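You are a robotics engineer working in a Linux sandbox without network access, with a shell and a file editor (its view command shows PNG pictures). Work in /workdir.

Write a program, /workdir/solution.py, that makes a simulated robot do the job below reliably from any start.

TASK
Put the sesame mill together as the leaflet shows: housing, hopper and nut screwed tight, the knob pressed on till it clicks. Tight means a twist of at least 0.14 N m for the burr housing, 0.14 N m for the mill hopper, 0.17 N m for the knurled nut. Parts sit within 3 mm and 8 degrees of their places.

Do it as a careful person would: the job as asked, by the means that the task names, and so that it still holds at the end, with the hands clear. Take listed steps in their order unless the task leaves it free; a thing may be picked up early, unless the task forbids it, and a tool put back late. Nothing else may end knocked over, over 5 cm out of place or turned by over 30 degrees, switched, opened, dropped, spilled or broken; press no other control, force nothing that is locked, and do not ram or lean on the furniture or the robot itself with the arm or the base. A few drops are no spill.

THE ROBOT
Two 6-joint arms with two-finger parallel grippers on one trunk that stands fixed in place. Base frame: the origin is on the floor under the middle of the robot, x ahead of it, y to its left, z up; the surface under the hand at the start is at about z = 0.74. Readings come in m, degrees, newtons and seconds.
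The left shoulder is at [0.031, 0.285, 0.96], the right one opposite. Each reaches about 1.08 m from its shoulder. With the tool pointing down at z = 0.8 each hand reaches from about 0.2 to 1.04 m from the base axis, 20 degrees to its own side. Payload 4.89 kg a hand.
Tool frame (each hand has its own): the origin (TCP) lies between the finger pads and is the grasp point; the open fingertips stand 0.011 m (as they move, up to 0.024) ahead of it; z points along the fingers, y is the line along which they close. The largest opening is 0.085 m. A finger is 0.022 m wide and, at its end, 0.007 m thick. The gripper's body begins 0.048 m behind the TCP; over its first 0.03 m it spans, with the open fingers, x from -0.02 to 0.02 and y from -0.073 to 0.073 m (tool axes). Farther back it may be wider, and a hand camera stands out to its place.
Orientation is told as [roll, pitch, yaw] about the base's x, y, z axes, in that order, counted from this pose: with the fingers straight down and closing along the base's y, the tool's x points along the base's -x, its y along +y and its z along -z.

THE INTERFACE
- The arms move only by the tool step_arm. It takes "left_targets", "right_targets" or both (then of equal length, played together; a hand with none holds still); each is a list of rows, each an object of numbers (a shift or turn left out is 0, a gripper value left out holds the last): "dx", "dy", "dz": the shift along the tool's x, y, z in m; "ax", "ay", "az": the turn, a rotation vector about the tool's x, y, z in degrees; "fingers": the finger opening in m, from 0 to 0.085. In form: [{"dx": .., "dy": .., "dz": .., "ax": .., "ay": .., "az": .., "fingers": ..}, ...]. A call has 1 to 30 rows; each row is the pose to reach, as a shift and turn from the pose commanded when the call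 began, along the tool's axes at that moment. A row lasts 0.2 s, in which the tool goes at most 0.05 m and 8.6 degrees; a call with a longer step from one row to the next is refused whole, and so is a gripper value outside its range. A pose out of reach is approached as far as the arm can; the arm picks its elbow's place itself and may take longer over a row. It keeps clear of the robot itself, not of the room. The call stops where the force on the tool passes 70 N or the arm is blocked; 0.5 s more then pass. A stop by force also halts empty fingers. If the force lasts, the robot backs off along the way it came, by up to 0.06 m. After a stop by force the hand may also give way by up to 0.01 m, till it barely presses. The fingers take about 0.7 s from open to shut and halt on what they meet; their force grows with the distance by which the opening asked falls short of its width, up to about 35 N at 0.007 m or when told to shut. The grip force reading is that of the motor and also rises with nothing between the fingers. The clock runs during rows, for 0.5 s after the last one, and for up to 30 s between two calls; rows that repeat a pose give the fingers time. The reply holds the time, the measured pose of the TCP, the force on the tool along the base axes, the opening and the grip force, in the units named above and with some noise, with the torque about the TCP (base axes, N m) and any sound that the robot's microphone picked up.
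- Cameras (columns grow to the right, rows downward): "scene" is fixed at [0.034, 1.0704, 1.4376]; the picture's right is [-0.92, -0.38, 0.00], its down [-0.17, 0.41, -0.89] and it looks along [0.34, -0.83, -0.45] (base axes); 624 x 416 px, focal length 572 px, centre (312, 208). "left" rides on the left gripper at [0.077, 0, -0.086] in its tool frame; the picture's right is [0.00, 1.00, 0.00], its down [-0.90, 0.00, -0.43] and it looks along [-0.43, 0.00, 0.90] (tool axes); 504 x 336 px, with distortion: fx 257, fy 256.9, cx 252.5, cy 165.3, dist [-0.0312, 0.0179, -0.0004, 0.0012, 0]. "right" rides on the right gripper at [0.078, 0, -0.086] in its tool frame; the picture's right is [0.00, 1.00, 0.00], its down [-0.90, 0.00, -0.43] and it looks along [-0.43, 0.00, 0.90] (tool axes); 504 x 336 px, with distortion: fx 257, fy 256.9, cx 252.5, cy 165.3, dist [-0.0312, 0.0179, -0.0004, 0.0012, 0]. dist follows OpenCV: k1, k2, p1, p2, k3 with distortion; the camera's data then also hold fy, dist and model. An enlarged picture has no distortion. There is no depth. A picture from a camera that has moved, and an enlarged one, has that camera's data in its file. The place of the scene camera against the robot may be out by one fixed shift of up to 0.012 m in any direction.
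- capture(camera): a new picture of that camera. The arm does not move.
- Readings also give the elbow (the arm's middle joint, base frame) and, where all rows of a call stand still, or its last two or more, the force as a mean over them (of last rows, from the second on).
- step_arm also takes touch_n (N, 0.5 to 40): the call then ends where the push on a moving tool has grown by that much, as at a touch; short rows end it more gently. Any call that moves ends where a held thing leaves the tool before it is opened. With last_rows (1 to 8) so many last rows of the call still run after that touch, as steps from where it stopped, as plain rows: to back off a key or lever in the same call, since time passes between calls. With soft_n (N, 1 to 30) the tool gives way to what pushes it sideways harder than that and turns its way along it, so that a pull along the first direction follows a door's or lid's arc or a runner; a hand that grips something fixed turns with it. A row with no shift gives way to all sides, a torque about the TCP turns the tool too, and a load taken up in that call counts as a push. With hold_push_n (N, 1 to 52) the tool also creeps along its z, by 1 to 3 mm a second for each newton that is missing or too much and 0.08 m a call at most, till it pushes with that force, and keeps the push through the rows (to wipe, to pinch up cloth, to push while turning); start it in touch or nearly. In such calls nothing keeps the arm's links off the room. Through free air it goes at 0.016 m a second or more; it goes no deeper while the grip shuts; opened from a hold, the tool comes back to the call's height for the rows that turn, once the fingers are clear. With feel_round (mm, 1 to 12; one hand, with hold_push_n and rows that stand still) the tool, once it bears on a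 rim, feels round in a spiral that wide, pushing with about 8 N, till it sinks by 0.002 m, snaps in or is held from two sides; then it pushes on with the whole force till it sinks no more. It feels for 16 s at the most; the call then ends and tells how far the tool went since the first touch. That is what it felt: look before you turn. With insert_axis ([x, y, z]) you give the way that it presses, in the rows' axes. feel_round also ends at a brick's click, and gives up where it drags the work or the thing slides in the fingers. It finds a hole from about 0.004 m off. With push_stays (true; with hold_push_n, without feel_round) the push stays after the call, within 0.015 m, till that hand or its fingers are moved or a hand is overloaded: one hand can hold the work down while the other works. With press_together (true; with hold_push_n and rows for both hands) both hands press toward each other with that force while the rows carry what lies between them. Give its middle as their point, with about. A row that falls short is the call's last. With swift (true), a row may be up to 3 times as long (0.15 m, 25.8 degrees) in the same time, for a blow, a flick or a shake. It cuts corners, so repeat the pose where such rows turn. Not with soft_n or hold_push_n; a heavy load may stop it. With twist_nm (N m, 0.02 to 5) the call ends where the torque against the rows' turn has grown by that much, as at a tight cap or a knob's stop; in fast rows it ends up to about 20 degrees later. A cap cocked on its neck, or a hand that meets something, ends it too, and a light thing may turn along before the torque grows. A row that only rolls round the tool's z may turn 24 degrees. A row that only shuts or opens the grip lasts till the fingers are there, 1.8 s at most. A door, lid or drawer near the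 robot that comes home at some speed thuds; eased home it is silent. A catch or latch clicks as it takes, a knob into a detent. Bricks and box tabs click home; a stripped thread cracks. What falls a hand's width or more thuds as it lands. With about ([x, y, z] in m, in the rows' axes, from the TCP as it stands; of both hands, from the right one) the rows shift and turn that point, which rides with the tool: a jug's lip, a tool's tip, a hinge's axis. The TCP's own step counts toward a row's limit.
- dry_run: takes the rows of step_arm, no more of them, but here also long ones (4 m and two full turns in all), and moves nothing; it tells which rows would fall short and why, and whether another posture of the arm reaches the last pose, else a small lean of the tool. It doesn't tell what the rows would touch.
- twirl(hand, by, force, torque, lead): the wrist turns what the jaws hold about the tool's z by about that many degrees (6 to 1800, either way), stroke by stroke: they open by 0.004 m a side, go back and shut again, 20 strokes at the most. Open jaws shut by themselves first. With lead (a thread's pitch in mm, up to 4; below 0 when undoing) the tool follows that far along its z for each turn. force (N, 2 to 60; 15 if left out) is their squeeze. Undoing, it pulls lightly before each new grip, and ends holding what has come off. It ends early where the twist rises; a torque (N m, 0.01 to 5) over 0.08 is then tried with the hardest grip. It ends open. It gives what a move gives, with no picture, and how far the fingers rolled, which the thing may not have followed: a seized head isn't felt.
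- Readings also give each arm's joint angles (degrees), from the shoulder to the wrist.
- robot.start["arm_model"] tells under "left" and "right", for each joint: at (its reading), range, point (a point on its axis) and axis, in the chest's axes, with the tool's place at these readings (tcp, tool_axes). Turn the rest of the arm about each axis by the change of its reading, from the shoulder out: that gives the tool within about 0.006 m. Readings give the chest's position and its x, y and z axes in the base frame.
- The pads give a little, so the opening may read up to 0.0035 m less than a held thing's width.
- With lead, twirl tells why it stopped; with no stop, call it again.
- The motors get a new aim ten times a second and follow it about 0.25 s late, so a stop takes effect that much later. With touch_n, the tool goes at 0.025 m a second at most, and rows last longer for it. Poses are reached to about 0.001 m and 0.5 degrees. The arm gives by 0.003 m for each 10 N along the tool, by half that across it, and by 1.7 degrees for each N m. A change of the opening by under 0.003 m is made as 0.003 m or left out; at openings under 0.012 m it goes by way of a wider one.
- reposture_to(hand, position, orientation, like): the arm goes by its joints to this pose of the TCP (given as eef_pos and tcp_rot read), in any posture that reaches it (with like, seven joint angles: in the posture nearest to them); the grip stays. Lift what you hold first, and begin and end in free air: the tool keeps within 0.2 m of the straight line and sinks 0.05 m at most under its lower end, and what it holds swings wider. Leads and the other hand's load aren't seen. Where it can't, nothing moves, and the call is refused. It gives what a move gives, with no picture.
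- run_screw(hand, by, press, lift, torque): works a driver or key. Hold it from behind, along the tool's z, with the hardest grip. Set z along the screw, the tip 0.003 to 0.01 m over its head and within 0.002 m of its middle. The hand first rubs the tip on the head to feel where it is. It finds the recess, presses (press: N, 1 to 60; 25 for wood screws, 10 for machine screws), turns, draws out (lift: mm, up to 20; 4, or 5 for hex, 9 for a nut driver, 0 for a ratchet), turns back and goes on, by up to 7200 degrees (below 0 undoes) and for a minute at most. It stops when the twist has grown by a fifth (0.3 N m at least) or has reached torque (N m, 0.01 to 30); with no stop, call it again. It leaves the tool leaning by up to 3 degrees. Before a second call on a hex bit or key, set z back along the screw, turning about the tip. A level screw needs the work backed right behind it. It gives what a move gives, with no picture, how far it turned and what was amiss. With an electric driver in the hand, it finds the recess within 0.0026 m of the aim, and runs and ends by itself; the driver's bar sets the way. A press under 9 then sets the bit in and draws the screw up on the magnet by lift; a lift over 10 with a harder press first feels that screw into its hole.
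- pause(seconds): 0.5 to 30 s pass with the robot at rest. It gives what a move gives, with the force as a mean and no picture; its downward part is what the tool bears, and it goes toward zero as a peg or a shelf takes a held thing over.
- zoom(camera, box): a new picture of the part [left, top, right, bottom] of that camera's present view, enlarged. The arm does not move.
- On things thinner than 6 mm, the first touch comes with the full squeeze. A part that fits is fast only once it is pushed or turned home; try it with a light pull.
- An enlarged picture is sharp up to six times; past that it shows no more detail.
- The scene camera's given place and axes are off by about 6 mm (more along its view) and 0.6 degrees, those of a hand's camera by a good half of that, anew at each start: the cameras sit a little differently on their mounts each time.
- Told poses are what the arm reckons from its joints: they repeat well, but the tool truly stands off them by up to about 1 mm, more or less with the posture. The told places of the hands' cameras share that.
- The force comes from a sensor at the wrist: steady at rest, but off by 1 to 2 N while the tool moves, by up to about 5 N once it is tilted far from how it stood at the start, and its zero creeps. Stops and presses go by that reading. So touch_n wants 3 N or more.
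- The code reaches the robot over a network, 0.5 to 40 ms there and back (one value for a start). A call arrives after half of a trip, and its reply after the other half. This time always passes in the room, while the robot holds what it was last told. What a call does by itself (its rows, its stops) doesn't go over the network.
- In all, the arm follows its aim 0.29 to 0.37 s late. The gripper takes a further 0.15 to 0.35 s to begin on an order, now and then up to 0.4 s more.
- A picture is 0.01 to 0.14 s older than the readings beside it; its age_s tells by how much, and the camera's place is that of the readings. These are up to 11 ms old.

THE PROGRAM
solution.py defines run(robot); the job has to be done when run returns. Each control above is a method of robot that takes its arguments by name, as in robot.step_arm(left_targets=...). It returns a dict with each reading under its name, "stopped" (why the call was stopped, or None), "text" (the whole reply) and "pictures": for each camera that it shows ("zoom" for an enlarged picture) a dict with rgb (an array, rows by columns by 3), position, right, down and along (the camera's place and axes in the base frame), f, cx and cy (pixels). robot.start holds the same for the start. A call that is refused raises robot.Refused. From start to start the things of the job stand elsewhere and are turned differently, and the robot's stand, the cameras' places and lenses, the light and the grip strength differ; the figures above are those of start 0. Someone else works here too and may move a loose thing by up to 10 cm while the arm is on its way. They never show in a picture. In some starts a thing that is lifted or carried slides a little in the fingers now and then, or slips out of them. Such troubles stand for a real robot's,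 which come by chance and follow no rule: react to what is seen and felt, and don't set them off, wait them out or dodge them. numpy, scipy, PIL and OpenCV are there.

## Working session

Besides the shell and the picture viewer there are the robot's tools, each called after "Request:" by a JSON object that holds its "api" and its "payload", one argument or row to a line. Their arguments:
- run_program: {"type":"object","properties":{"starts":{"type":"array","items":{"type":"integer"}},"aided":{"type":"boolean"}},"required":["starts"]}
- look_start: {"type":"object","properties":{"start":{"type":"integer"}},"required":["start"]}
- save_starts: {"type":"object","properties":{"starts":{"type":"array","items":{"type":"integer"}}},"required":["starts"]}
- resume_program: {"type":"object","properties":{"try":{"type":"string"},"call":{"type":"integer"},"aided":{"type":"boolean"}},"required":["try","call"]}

Start 0 reads:
t: 0.0
left_eef_pos: [0.5309, 0.1811, 1.091]
left_tcp_rot: [0.1, -0.1, 0.0]
left_wrist_force: [0.0, 0.0, 0.0]
left_torque: [0.0, 0.0, 0.0]
left_gripper_width: 0.0851
left_finger_force: 0.0
left_joint angles: [12.2, 3.0, 0.0, 94.6, 97.6, 90.1, 12.2]
left_elbow: [0.08, 0.4092, 1.3841]
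right_eef_pos: [0.5644, -0.2742, 1.0442]
right_tcp_rot: [0.0, -0.1, 0.1]
right_wrist_force: [0.0, 0.0, 0.0]
right_torque: [0.0, 0.0, 0.0]
right_gripper_width: 0.0851
right_finger_force: 0.0
right_joint angles: [1.4, 3.8, 0.0, 100.7, 104.5, 90.0, 1.2]
right_elbow: [0.088, -0.412, 1.3841]
chest position: [-0.0, 0.0, 0.96]
chest axes: [[1.0, 0.0, 0.0], [0.0, 1.0, 0.0], [0.0, 0.0, 1.0]]
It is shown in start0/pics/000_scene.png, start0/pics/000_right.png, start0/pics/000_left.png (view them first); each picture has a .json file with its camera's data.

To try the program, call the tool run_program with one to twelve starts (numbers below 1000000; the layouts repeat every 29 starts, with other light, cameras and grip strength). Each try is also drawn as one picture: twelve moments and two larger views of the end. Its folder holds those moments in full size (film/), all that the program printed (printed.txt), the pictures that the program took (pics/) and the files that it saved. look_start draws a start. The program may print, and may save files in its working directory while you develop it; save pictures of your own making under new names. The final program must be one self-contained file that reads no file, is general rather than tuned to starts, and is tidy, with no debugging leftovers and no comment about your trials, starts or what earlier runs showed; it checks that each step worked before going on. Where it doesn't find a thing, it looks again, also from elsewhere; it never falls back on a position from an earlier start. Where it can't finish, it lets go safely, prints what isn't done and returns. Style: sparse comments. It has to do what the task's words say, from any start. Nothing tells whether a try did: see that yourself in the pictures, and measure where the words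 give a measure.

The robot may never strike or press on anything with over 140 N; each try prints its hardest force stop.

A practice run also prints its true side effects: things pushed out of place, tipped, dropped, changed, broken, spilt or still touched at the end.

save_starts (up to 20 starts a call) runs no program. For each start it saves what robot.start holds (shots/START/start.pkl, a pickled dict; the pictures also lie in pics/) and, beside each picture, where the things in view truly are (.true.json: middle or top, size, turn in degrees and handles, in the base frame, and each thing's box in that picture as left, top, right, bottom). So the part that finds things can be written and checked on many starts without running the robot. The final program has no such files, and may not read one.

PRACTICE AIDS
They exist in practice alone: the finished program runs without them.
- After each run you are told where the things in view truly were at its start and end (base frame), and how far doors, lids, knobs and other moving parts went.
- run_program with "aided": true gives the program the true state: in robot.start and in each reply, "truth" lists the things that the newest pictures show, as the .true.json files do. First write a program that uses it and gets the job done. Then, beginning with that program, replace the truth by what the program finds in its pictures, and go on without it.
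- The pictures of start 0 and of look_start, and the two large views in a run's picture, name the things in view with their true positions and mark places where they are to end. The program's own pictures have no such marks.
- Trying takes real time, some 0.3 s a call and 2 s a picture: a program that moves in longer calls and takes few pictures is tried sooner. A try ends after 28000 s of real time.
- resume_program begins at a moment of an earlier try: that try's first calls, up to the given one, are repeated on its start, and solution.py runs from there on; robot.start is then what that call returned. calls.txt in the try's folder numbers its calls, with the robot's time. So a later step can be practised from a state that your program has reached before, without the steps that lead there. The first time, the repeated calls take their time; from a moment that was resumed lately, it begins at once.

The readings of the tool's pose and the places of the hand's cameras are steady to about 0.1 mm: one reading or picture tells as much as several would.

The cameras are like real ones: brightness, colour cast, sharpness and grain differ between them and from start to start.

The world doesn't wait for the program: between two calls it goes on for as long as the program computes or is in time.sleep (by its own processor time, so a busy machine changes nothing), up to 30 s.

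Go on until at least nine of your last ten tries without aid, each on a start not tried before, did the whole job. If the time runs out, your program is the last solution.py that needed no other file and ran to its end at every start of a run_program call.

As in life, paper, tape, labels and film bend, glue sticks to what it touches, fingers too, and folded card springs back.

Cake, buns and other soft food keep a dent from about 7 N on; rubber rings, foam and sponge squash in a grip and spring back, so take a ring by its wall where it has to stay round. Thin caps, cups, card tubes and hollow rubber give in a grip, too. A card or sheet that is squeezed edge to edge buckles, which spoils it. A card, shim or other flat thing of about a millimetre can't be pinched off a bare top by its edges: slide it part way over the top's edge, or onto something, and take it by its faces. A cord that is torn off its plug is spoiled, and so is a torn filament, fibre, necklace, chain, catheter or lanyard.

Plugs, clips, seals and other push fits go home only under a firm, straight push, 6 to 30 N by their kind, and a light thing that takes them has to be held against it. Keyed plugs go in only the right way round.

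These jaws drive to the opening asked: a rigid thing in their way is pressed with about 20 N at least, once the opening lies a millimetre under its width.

```bash
cd /workdir; ls -laR . | head -50; cat start0/pics/*.json; nproc; free -g; python3 -c "import sys, numpy, scipy, cv2; print(sys.version, numpy.__version__, scipy.__version__, cv2.__version__)"
```

```text
.:
total 16
drwxr-xr-x  4 agent agent 4096 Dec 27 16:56 .
drwxr-xr-x 22 root  root  4096 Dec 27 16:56 ..
drwxr-xr-x  2 agent agent 4096 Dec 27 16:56 pics
drwxr-xr-x  3 agent agent 4096 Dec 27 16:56 start0

./pics:
total 8
drwxr-xr-x 2 agent agent 4096 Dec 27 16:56 .
drwxr-xr-x 4 agent agent 4096 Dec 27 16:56 ..

./start0:
total 12
drwxr-xr-x 3 agent agent 4096 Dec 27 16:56 .
drwxr-xr-x 4 agent agent 4096 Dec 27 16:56 ..
drwxr-xr-x 2 agent agent 4096 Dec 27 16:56 pics

./start0/pics:
total 892
drwxr-xr-x 2 agent agent   4096 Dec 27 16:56 .
drwxr-xr-x 3 agent agent   4096 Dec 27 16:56 ..
-rw-r--r-- 1 agent agent    272 Jan  1  1970 000_left.json
-rw-r--r-- 1 agent agent 256931 Jan  1  1970 000_left.png
-rw-r--r-- 1 agent agent    275 Jan  1  1970 000_right.json
-rw-r--r-- 1 agent agent 210637 Jan  1  1970 000_right.png
-rw-r--r-- 1 agent agent    198 Jan  1  1970 000_scene.json
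-rw-r--r-- 1 agent agent 418603 Jan  1  1970 000_scene.png
{"position": [0.4544, 0.1819, 1.1761], "right": [0.0005, 1.0, 0.0011], "down": [0.9024, -0.0009, 0.4311], "along": [0.4311, 0.0008, -0.9024], "f": 257.0, "cx": 252.5, "cy": 165.3, "fy": 256.9, "dist": [-0.0312, 0.0179, -0.0004, 0.0012, 0], "model": "radial", "age_s": 0.1}{"position": [0.4862, -0.2738, 1.1299], "right": [-0.0015, 1.0, 0.0002], "down": [0.9021, 0.0013, 0.4315], "along": [0.4315, 0.0008, -0.9021], "f": 257.0, "cx": 252.5, "cy": 165.3, "fy": 256.9, "dist": [-0.0312, 0.0179, -0.0004, 0.0012, 0], "model": "radial", "age_s": 0.082}{"position": [0.034, 1.0704, 1.4376], "right": [-0.9241, -0.3822, 0.0], "down": [-0.1709, 0.4131, -0.8945], "along": [0.3419, -0.8266, -0.4471], "f": 571.5, "cx": 312.0, "cy": 208.0, "age_s": 0.078}2
               total        used        free      shared  buff/cache   available
Mem:               3           0           3           0           0           3
Swap:              0           0           0
3.13.15 (main, Aug  5 2026, 12:25:43) [GCC 15.3.0] 2.3.5 1.16.1 4.12.0
```

View /workdir/start0/pics/000_scene.png

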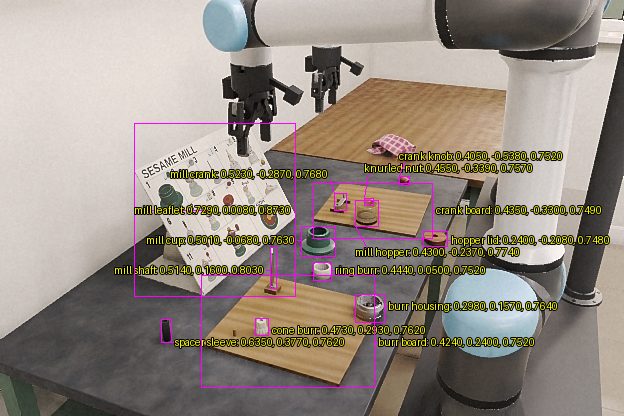

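View /workdir/start0/pics/000_right.png

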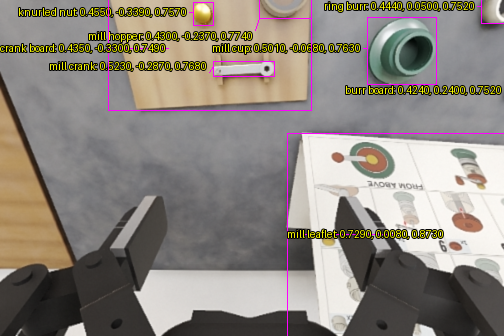

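View /workdir/start0/pics/000_left.png

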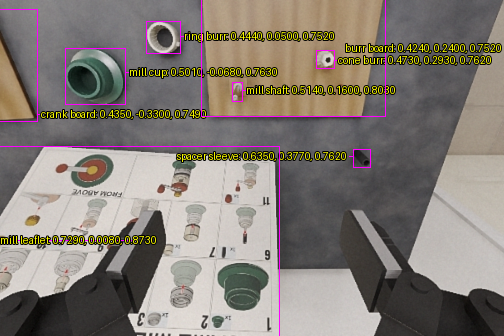

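Request:
{"api": "save_starts", "payload": {
  "starts": [0,1,2,3,4,5,6,7,8,9,10,11,12,13,14,15,16,17,18,19]
}}

```text
shots/0: start.pkl, pics/000_scene.true.json, pics/000_right.true.json, pics/000_left.true.json
shots/1: start.pkl, pics/000_scene.true.json, pics/000_right.true.json, pics/000_left.true.json
shots/2: start.pkl, pics/000_scene.true.json, pics/000_right.true.json, pics/000_left.true.json
shots/3: start.pkl, pics/000_scene.true.json, pics/000_right.true.json, pics/000_left.true.json
shots/4: start.pkl, pics/000_scene.true.json, pics/000_right.true.json, pics/000_left.true.json
shots/5: start.pkl, pics/000_scene.true.json, pics/000_right.true.json, pics/000_left.true.json
shots/6: start.pkl, pics/000_scene.true.json, pics/000_right.true.json, pics/000_left.true.json
shots/7: start.pkl, pics/000_scene.true.json, pics/000_right.true.json, pics/000_left.true.json
shots/8: start.pkl, pics/000_scene.true.json, pics/000_right.true.json, pics/000_left.true.json
shots/9: start.pkl, pics/000_scene.true.json, pics/000_right.true.json, pics/000_left.true.json
shots/10: start.pkl, pics/000_scene.true.json, pics/000_right.true.json, pics/000_left.true.json
shots/11: start.pkl, pics/000_scene.true.json, pics/000_right.true.json, pics/000_left.true.json
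shots/12: start.pkl, pics/000_scene.true.json, pics/000_right.true.json, pics/000_left.true.json
shots/13: start.pkl, pics/000_scene.true.json, pics/000_right.true.json, pics/000_left.true.json
shots/14: start.pkl, pics/000_scene.true.json, pics/000_right.true.json, pics/000_left.true.json
shots/15: start.pkl, pics/000_scene.true.json, pics/000_right.true.json, pics/000_left.true.json
shots/16: start.pkl, pics/000_scene.true.json, pics/000_right.true.json, pics/000_left.true.json
shots/17: start.pkl, pics/000_scene.true.json, pics/000_right.true.json, pics/000_left.true.json
shots/18: start.pkl, pics/000_scene.true.json, pics/000_right.true.json, pics/000_left.true.json
shots/19: start.pkl, pics/000_scene.true.json, pics/000_right.true.json, pics/000_left.true.json
```

Request:
{"api": "save_starts", "payload": {
  "starts": [20,21,22,23,24,25,26,27,28,29,30]
}}

```text
shots/20: start.pkl, pics/000_scene.true.json, pics/000_right.true.json, pics/000_left.true.json
shots/21: start.pkl, pics/000_scene.true.json, pics/000_right.true.json, pics/000_left.true.json
shots/22: start.pkl, pics/000_scene.true.json, pics/000_right.true.json, pics/000_left.true.json
shots/23: start.pkl, pics/000_scene.true.json, pics/000_right.true.json, pics/000_left.true.json
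shots/24: start.pkl, pics/000_scene.true.json, pics/000_right.true.json, pics/000_left.true.json
shots/25: start.pkl, pics/000_scene.true.json, pics/000_right.true.json, pics/000_left.true.json
shots/26: start.pkl, pics/000_scene.true.json, pics/000_right.true.json, pics/000_left.true.json
shots/27: start.pkl, pics/000_scene.true.json, pics/000_right.true.json, pics/000_left.true.json
shots/28: start.pkl, pics/000_scene.true.json, pics/000_right.true.json, pics/000_left.true.json
shots/29: start.pkl, pics/000_scene.true.json, pics/000_right.true.json, pics/000_left.true.json
shots/30: start.pkl, pics/000_scene.true.json, pics/000_right.true.json, pics/000_left.true.json
```

```bash
cd /workdir; ls -la shots/0 shots/0/pics; cat shots/0/pics/000_scene.true.json; python3 -c "
import pickle
d=pickle.load(open('shots/0/start.pkl','rb'))
for k,v in d.items():
    if k=='pictures':
        for c,p in v.items(): print(c,{a:(b.shape if a=='rgb' else b) for a,b in p.items()})
    else: print(k,v)
"
```

```text
shots/0:
total 1772
drwxr-xr-x  3 agent agent    4096 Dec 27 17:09 .
drwxr-xr-x 33 agent agent    4096 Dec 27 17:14 ..
drwxr-xr-x  2 agent agent    4096 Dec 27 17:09 pics
-rw-r--r--  1 agent agent 1799649 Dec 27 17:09 start.pkl

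shots/0/pics:
total 888
drwxr-xr-x 2 agent agent   4096 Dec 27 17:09 .
drwxr-xr-x 3 agent agent   4096 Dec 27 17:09 ..
-rw-r--r-- 1 agent agent    272 Jan  1  1970 000_left.json
-rw-r--r-- 1 agent agent 252586 Jan  1  1970 000_left.png
-rw-r--r-- 1 agent agent   2243 Jan  1  1970 000_left.true.json
-rw-r--r-- 1 agent agent    275 Jan  1  1970 000_right.json
-rw-r--r-- 1 agent agent 201950 Jan  1  1970 000_right.png
-rw-r--r-- 1 agent agent   2240 Jan  1  1970 000_right.true.json
-rw-r--r-- 1 agent agent    198 Jan  1  1970 000_scene.json
-rw-r--r-- 1 agent agent 415668 Jan  1  1970 000_scene.png
-rw-r--r-- 1 agent agent   2428 Jan  1  1970 000_scene.true.json
{"time_s": 0.0, "things": [{"name": "mill cup", "centre": [0.501, -0.068, 0.763], "size": [0.086, 0.086, 0.046], "yaw": 67.0, "tilt": 0, "foot_top_z": [0.74, 0.786], "box": [301, 226, 335, 256]}, {"name": "mill shaft", "centre": [0.514, 0.16, 0.803], "size": [0.014, 0.014, 0.108], "yaw": -90.0, "tilt": 0, "foot_top_z": [0.749, 0.856], "box": [270, 247, 276, 288]}, {"name": "cone burr", "centre": [0.473, 0.293, 0.762], "size": [0.024, 0.024, 0.026], "yaw": 75.0, "tilt": 0, "foot_top_z": [0.749, 0.775], "box": [255, 318, 268, 335]}, {"name": "ring burr", "centre": [0.444, 0.05, 0.752], "size": [0.049, 0.041, 0.024], "yaw": -112.0, "tilt": 0, "foot_top_z": [0.74, 0.764], "box": [313, 262, 331, 280]}, {"name": "spacer sleeve", "centre": [0.635, 0.377, 0.762], "size": [0.015, 0.015, 0.045], "yaw": -31.0, "tilt": 0, "foot_top_z": [0.74, 0.785], "box": [161, 319, 171, 342]}, {"name": "hopper lid", "centre": [0.24, -0.208, 0.748], "size": [0.058, 0.058, 0.017], "yaw": -160.0, "tilt": 0, "foot_top_z": [0.74, 0.757], "box": [423, 231, 447, 246]}, {"name": "mill crank", "centre": [0.523, -0.287, 0.768], "size": [0.082, 0.019,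 0.018], "yaw": -87.0, "tilt": 0, "foot_top_z": [0.759, 0.777], "box": [334, 193, 346, 210]}, {"name": "burr housing", "centre": [0.298, 0.157, 0.764], "size": [0.058, 0.058, 0.03], "yaw": -174.0, "tilt": 0, "foot_top_z": [0.749, 0.779], "box": [355, 294, 384, 322]}, {"name": "mill hopper", "centre": [0.43, -0.237, 0.774], "size": [0.058, 0.058, 0.05], "yaw": -8.0, "tilt": 0, "foot_top_z": [0.749, 0.799], "box": [355, 200, 378, 226]}, {"name": "knurled nut", "centre": [0.455, -0.339, 0.757], "size": [0.024, 0.024, 0.016], "yaw": -131.0, "tilt": 0, "foot_top_z": [0.749, 0.765], "box": [364, 198, 373, 205]}, {"name": "crank knob", "centre": [0.405, -0.538, 0.752], "size": [0.024, 0.024, 0.03], "yaw": 90.0, "tilt": 83, "foot_top_z": [0.735, 0.769], "box": [399, 176, 409, 185]}, {"name": "crank board", "centre": [0.435, -0.33, 0.749], "size": [0.26, 0.28, 0.019], "yaw": -87.0, "tilt": 0, "foot_top_z": [0.74, 0.759], "box": [313, 183, 432, 238]}, {"name": "burr board", "centre": [0.424, 0.24, 0.752], "size": [0.26, 0.28, 0.025], "yaw": -90.0, "tilt": 0, "foot_top_z": [0.74, 0.765], "box": [201, 275, 374, 387]}, {"name": "mill leaflet", "centre": [0.729, 0.008, 0.873], "size": [0.42, 0.193, 0.265], "yaw": -94.0, "tilt": 0, "foot_top_z": [0.74, 1.005], "box": [134, 123, 295, 296]}]}stopped None
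text t: 0.0
left_eef_pos: [0.5309, 0.1811, 1.091]
left_tcp_rot: [0.1, -0.1, 0.0]
left_wrist_force: [0.0, 0.0, 0.0]
left_torque: [0.0, 0.0, 0.0]
left_gripper_width: 0.0851
left_finger_force: 0.0
left_joint angles: [12.2, 3.0, 0.0, 94.6, 97.6, 90.1, 12.2]
left_elbow: [0.08, 0.4092, 1.3841]
right_eef_pos: [0.5644, -0.2742, 1.0442]
right_tcp_rot: [0.0, -0.1, 0.1]
right_wrist_force: [0.0, 0.0, 0.0]
right_torque: [0.0, 0.0, 0.0]
right_gripper_width: 0.0851
right_finger_force: 0.0
right_joint angles: [1.4, 3.8, 0.0, 100.7, 104.5, 90.0, 1.2]
right_elbow: [0.088, -0.412, 1.3841]
chest position: [-0.0, 0.0, 0.96]
chest axes: [[1.0, 0.0, 0.0], [0.0, 1.0, 0.0], [0.0, 0.0, 1.0]]
t 0.0
left_eef_pos [0.5309, 0.1811, 1.091]
left_tcp_rot [0.1, -0.1, 0.0]
left_wrist_force [0.0, 0.0, 0.0]
left_torque [0.0, 0.0, 0.0]
left_gripper_width 0.0851
left_finger_force 0.0
left_joint angles [12.2, 3.0, 0.0, 94.6, 97.6, 90.1, 12.2]
left_elbow [0.08, 0.4092, 1.3841]
right_eef_pos [0.5644, -0.2742, 1.0442]
right_tcp_rot [0.0, -0.1, 0.1]
right_wrist_force [0.0, 0.0, 0.0]
right_torque [0.0, 0.0, 0.0]
right_gripper_width 0.0851
right_finger_force 0.0
right_joint angles [1.4, 3.8, 0.0, 100.7, 104.5, 90.0, 1.2]
right_elbow [0.088, -0.412, 1.3841]
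chest position [-0.0, 0.0, 0.96]
chest axes [[1.0, 0.0, 0.0], [0.0, 1.0, 0.0], [0.0, 0.0, 1.0]]
scene {'position': array([0.034 , 1.0704, 1.4376]), 'right': array([-0.9241, -0.3822,  0.    ]), 'down': array([-0.1709,  0.4131, -0.8945]), 'along': array([ 0.3419, -0.8266, -0.4471]), 'f': 571.5, 'cx': 312.0, 'cy': 208.0, 'age_s': 0.078, 'rgb': (416, 624, 3)}
right {'position': array([ 0.4862, -0.2738,  1.1299]), 'right': array([-1.5e-03,  1.0e+00,  2.0e-04]), 'down': array([0.9021, 0.0013, 0.4315]), 'along': array([ 4.315e-01,  8.000e-04, -9.021e-01]), 'f': 257.0, 'cx': 252.5, 'cy': 165.3, 'fy': 256.9, 'dist': array([-0.0312,  0.0179, -0.0004,  0.0012,  0.    ]), 'model': 'radial', 'age_s': 0.082, 'rgb': (336, 504, 3)}
left {'position': array([0.4544, 0.1819, 1.1761]), 'right': array([5.0e-04, 1.0e+00, 1.1e-03]), 'down': array([ 9.024e-01, -9.000e-04,  4.311e-01]), 'along': array([ 4.311e-01,  8.000e-04, -9.024e-01]), 'f': 257.0, 'cx': 252.5, 'cy': 165.3, 'fy': 256.9, 'dist': array([-0.0312,  0.0179, -0.0004,  0.0012,  0.    ]), 'model': 'radial', 'age_s': 0.1, 'rgb': (336, 504, 3)}
arm_model {'left': {'at': [12.22, 2.96, 0.0, 94.61, 97.62, 90.06, 12.23], 'range': [[-170.0, 170.0], [-95.0, 112.0], [0.0, 0.0], [2.0, 164.0], [-66.0, 273.0], [-170.0, 170.0], [-175.0, 175.0]], 'point': [[0.06, 0.42, 0.0], [0.0308, 0.2851, 0.0], [0.0308, 0.2851, 0.0], [0.0799, 0.4085, 0.4244], [0.4597, 0.3263, 0.3728], [0.4329, 0.2022, 0.3728], [0.5307, 0.1811, 0.2729]], 'axis': [[0.0, 0.0, -1.0], [0.2116, 0.9774, 0.0], [0.0, 0.0, 0.0], [0.2116, 0.9774, 0.0], [-0.2116, -0.9774, 0.0], [0.9774, -0.2116, 0.001], [-0.0012, -0.0009, 1.0]], 'slides': [False, False, False, False, False, False, False], 'tcp': [0.5309, 0.1812, 0.1309], 'tool_axes': [[-1.0, -0.0002, -0.0012], [-0.0002, 1.0, 0.0009], [0.0012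, 0.0009, -1.0]]}, 'right': {'at': [1.35, 3.78, 0.0, 100.68, 104.54, 90.01, 1.24], 'range': [[-170.0, 170.0], [-95.0, 112.0], [0.0, 0.0], [2.0, 164.0], [-66.0, 273.0], [-170.0, 170.0], [-175.0, 175.0]], 'point': [[0.06, -0.42, 0.0], [0.0567, -0.282, 0.0], [0.0567, -0.282, 0.0], [0.0878, -0.4123, 0.4241], [0.4673, -0.4034, 0.3262], [0.4643, -0.2764, 0.3262], [0.5644, -0.2741, 0.2263]], 'axis': [[0.0, 0.0, 1.0], [-0.0236, 0.9997, 0.0], [0.0, 0.0, 0.0], [-0.0236, 0.9997, 0.0], [0.0236, -0.9997, 0.0], [-0.9997, -0.0236, -0.0014], [0.0014, -0.0001, -1.0]], 'slides': [False, False, False, False, False, False, False], 'tcp': [0.5646, -0.2741, 0.0843], 'tool_axes': [[-1.0, -0.002, -0.0014], [-0.002, 1.0, -0.0001], [0.0014, -0.0001, -1.0]]}}
```

```bash
cd /workdir; python3 -c "
import json
from PIL import Image
ims=[Image.open(f'shots/{i}/pics/000_scene.png') for i in range(12)]
W=Image.new('RGB',(624*3,416*4))
for i,im in enumerate(ims): W.paste(im,((i%3)*624,(i//3)*416))
W.save('/tmp/m.png')
import collections
D=collections.defaultdict(list)
for i in range(31):
    T={}
    for c in ['scene','left','right']:
        for t in json.load(open(f'shots/{i}/pics/000_{c}.true.json'))['things']: T[t['name']]=t
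    for n,t in T.items(): D[n].append((i,t))
for n,l in D.items():
    print(n,len(l))
    for i,t in l: print('   ',i,t['centre'],t['size'],t['yaw'],t['tilt'],t['foot_top_z'])
" > /tmp/all.txt; grep -v '^ ' /tmp/all.txt; awk '/^mill cup/,/^cone burr/' /tmp/all.txt
```

```text
mill cup 31
mill shaft 31
cone burr 31
ring burr 31
spacer sleeve 31
hopper lid 31
mill crank 31
burr housing 31
mill hopper 31
knurled nut 31
crank knob 31
crank board 31
burr board 31
mill leaflet 26
napkin 1
mill cup 31
    0 [0.501, -0.068, 0.763] [0.086, 0.086, 0.046] 67.0 0 [0.74, 0.786]
    1 [0.512, 0.022, 0.763] [0.086, 0.086, 0.046] 26.0 0 [0.74, 0.786]
    2 [0.655, 0.056, 0.763] [0.086, 0.086, 0.046] 99.0 0 [0.74, 0.786]
    3 [0.6, -0.069, 0.763] [0.086, 0.086, 0.046] 24.0 0 [0.74, 0.786]
    4 [0.617, -0.103, 0.763] [0.086, 0.086, 0.046] 136.0 0 [0.74, 0.786]
    5 [0.507, 0.007, 0.763] [0.086, 0.086, 0.046] 83.0 0 [0.74, 0.786]
    6 [0.469, -0.079, 0.763] [0.086, 0.086, 0.046] 168.0 0 [0.74, 0.786]
    7 [0.512, -0.062, 0.763] [0.086, 0.086, 0.046] -20.0 0 [0.74, 0.786]
    8 [0.853, 0.026, 0.763] [0.086, 0.086, 0.046] 126.0 0 [0.74, 0.786]
    9 [0.586, 0.063, 0.763] [0.086, 0.086, 0.046] -15.0 0 [0.74, 0.786]
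    10 [0.7, 0.037, 0.763] [0.086, 0.086, 0.046] -118.0 0 [0.74, 0.786]
    11 [0.607, -0.056, 0.763] [0.086, 0.086, 0.046] -117.0 0 [0.74, 0.786]
    12 [0.435, -0.056, 0.763] [0.086, 0.086, 0.046] 152.0 0 [0.74, 0.786]
    13 [0.68, 0.075, 0.763] [0.086, 0.086, 0.046] 50.0 0 [0.74, 0.786]
    14 [0.612, -0.031, 0.763] [0.086, 0.086, 0.046] 94.0 0 [0.74, 0.786]
    15 [0.416, 0.022, 0.763] [0.086, 0.086, 0.046] -42.0 0 [0.74, 0.786]
    16 [0.458, 0.007, 0.763] [0.086, 0.086, 0.046] 109.0 0 [0.74, 0.786]
    17 [0.461, -0.017, 0.763] [0.086, 0.086, 0.046] 28.0 0 [0.74, 0.786]
    18 [0.623, -0.077, 0.763] [0.086, 0.086, 0.046] 54.0 0 [0.74, 0.786]
    19 [0.522, 0.039, 0.763] [0.086, 0.086, 0.046] 178.0 0 [0.74, 0.786]
    20 [0.628, -0.015, 0.763] [0.086, 0.086, 0.046] -130.0 0 [0.74, 0.786]
    21 [0.456, -0.085, 0.763] [0.086, 0.086, 0.046] -143.0 0 [0.74, 0.786]
    22 [0.6, -0.034, 0.763] [0.086, 0.086, 0.046] 83.0 0 [0.74, 0.786]
    23 [0.536, 0.059, 0.763] [0.086, 0.086, 0.046] 163.0 0 [0.74, 0.786]
    24 [0.503, -0.06, 0.763] [0.086, 0.086, 0.046] -118.0 0 [0.74, 0.786]
    25 [0.67, -0.066, 0.763] [0.086, 0.086, 0.046] -117.0 0 [0.74, 0.786]
    26 [0.599, -0.098, 0.763] [0.086, 0.086, 0.046] -98.0 0 [0.74, 0.786]
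    27 [0.62, 0.092, 0.763] [0.086, 0.086, 0.046] -83.0 0 [0.74, 0.786]
    28 [0.58, 0.077, 0.763] [0.086, 0.086, 0.046] -65.0 0 [0.74, 0.786]
    29 [0.501, -0.068, 0.763] [0.086, 0.086, 0.046] 67.0 0 [0.74, 0.786]
    30 [0.512, 0.022, 0.763] [0.086, 0.086, 0.046] 26.0 0 [0.74, 0.786]
mill shaft 31
    0 [0.514, 0.16, 0.803] [0.014, 0.014, 0.108] -90.0 0 [0.749, 0.856]
    1 [0.614, 0.235, 0.803] [0.014, 0.014, 0.108] -86.0 0 [0.749, 0.856]
    2 [0.646, 0.276, 0.803] [0.014, 0.014, 0.108] -89.0 0 [0.749, 0.856]
    3 [0.66, 0.195, 0.803] [0.014, 0.014, 0.108] -79.0 0 [0.749, 0.856]
    4 [0.668, 0.085, 0.803] [0.014, 0.014, 0.108] -94.0 0 [0.749, 0.856]
    5 [0.473, 0.169, 0.803] [0.014, 0.014, 0.108] -90.0 0 [0.749, 0.856]
    6 [0.527, 0.126, 0.803] [0.014, 0.014, 0.108] -89.0 0 [0.749, 0.856]
    7 [0.627, 0.173, 0.803] [0.014, 0.014, 0.108] -87.0 0 [0.749, 0.856]
    8 [0.864, 0.26, 0.803] [0.014, 0.014, 0.108] -90.0 0 [0.749, 0.856]
    9 [0.67, 0.307, 0.803] [0.014, 0.014, 0.108] -88.0 0 [0.749, 0.856]
    10 [0.724, 0.199, 0.803] [0.014, 0.014, 0.108] -92.0 0 [0.749, 0.856]
    11 [0.608, 0.189, 0.803] [0.014, 0.014, 0.108] -87.0 0 [0.749, 0.856]
    12 [0.527, 0.108, 0.803] [0.014, 0.014, 0.108] -91.0 0 [0.749, 0.856]
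    13 [0.679, 0.285, 0.803] [0.014, 0.014, 0.108] -90.0 0 [0.749, 0.856]
    14 [0.588, 0.112, 0.803] [0.014, 0.014, 0.108] -100.0 0 [0.749, 0.856]
    15 [0.519, 0.213, 0.803] [0.014, 0.014, 0.108] -79.0 0 [0.749, 0.856]
    16 [0.545, 0.292, 0.803] [0.014, 0.014, 0.108] -95.0 0 [0.749, 0.856]
    17 [0.539, 0.138, 0.803] [0.014, 0.014, 0.108] -95.0 0 [0.749, 0.856]
    18 [0.64, 0.159, 0.803] [0.014, 0.014, 0.108] -94.0 0 [0.749, 0.856]
    19 [0.576, 0.254, 0.803] [0.014, 0.014, 0.108] -89.0 0 [0.749, 0.856]
    20 [0.642, 0.154, 0.803] [0.014, 0.014, 0.108] -100.0 0 [0.749, 0.856]
    21 [0.486, 0.154, 0.803] [0.014, 0.014, 0.108] -92.0 0 [0.749, 0.856]
    22 [0.617, 0.226, 0.803] [0.014, 0.014, 0.108] -83.0 0 [0.749, 0.856]
    23 [0.61, 0.31, 0.803] [0.014, 0.014, 0.108] -93.0 0 [0.749, 0.856]
    24 [0.556, 0.154, 0.803] [0.014, 0.014, 0.108] -91.0 0 [0.749, 0.856]
    25 [0.676, 0.135, 0.803] [0.014, 0.014, 0.108] -84.0 0 [0.749, 0.856]
    26 [0.652, 0.097, 0.803] [0.014, 0.014, 0.108] -92.0 0 [0.749, 0.856]
    27 [0.69, 0.294, 0.803] [0.014, 0.014, 0.108] -99.0 0 [0.749, 0.856]
    28 [0.611, 0.271, 0.803] [0.014, 0.014, 0.108] -93.0 0 [0.749, 0.856]
    29 [0.514, 0.16, 0.803] [0.014, 0.014, 0.108] -90.0 0 [0.749, 0.856]
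    30 [0.614, 0.235, 0.803] [0.014, 0.014, 0.108] -86.0 0 [0.749, 0.856]
cone burr 31Traceback (most recent call last):
  File "<string>", line 17, in <module>
    for i,t in l: print('   ',i,t['centre'],t['size'],t['yaw'],t['tilt'],t['foot_top_z'])
                                            ~^^^^^^^^
KeyError: 'size'
```

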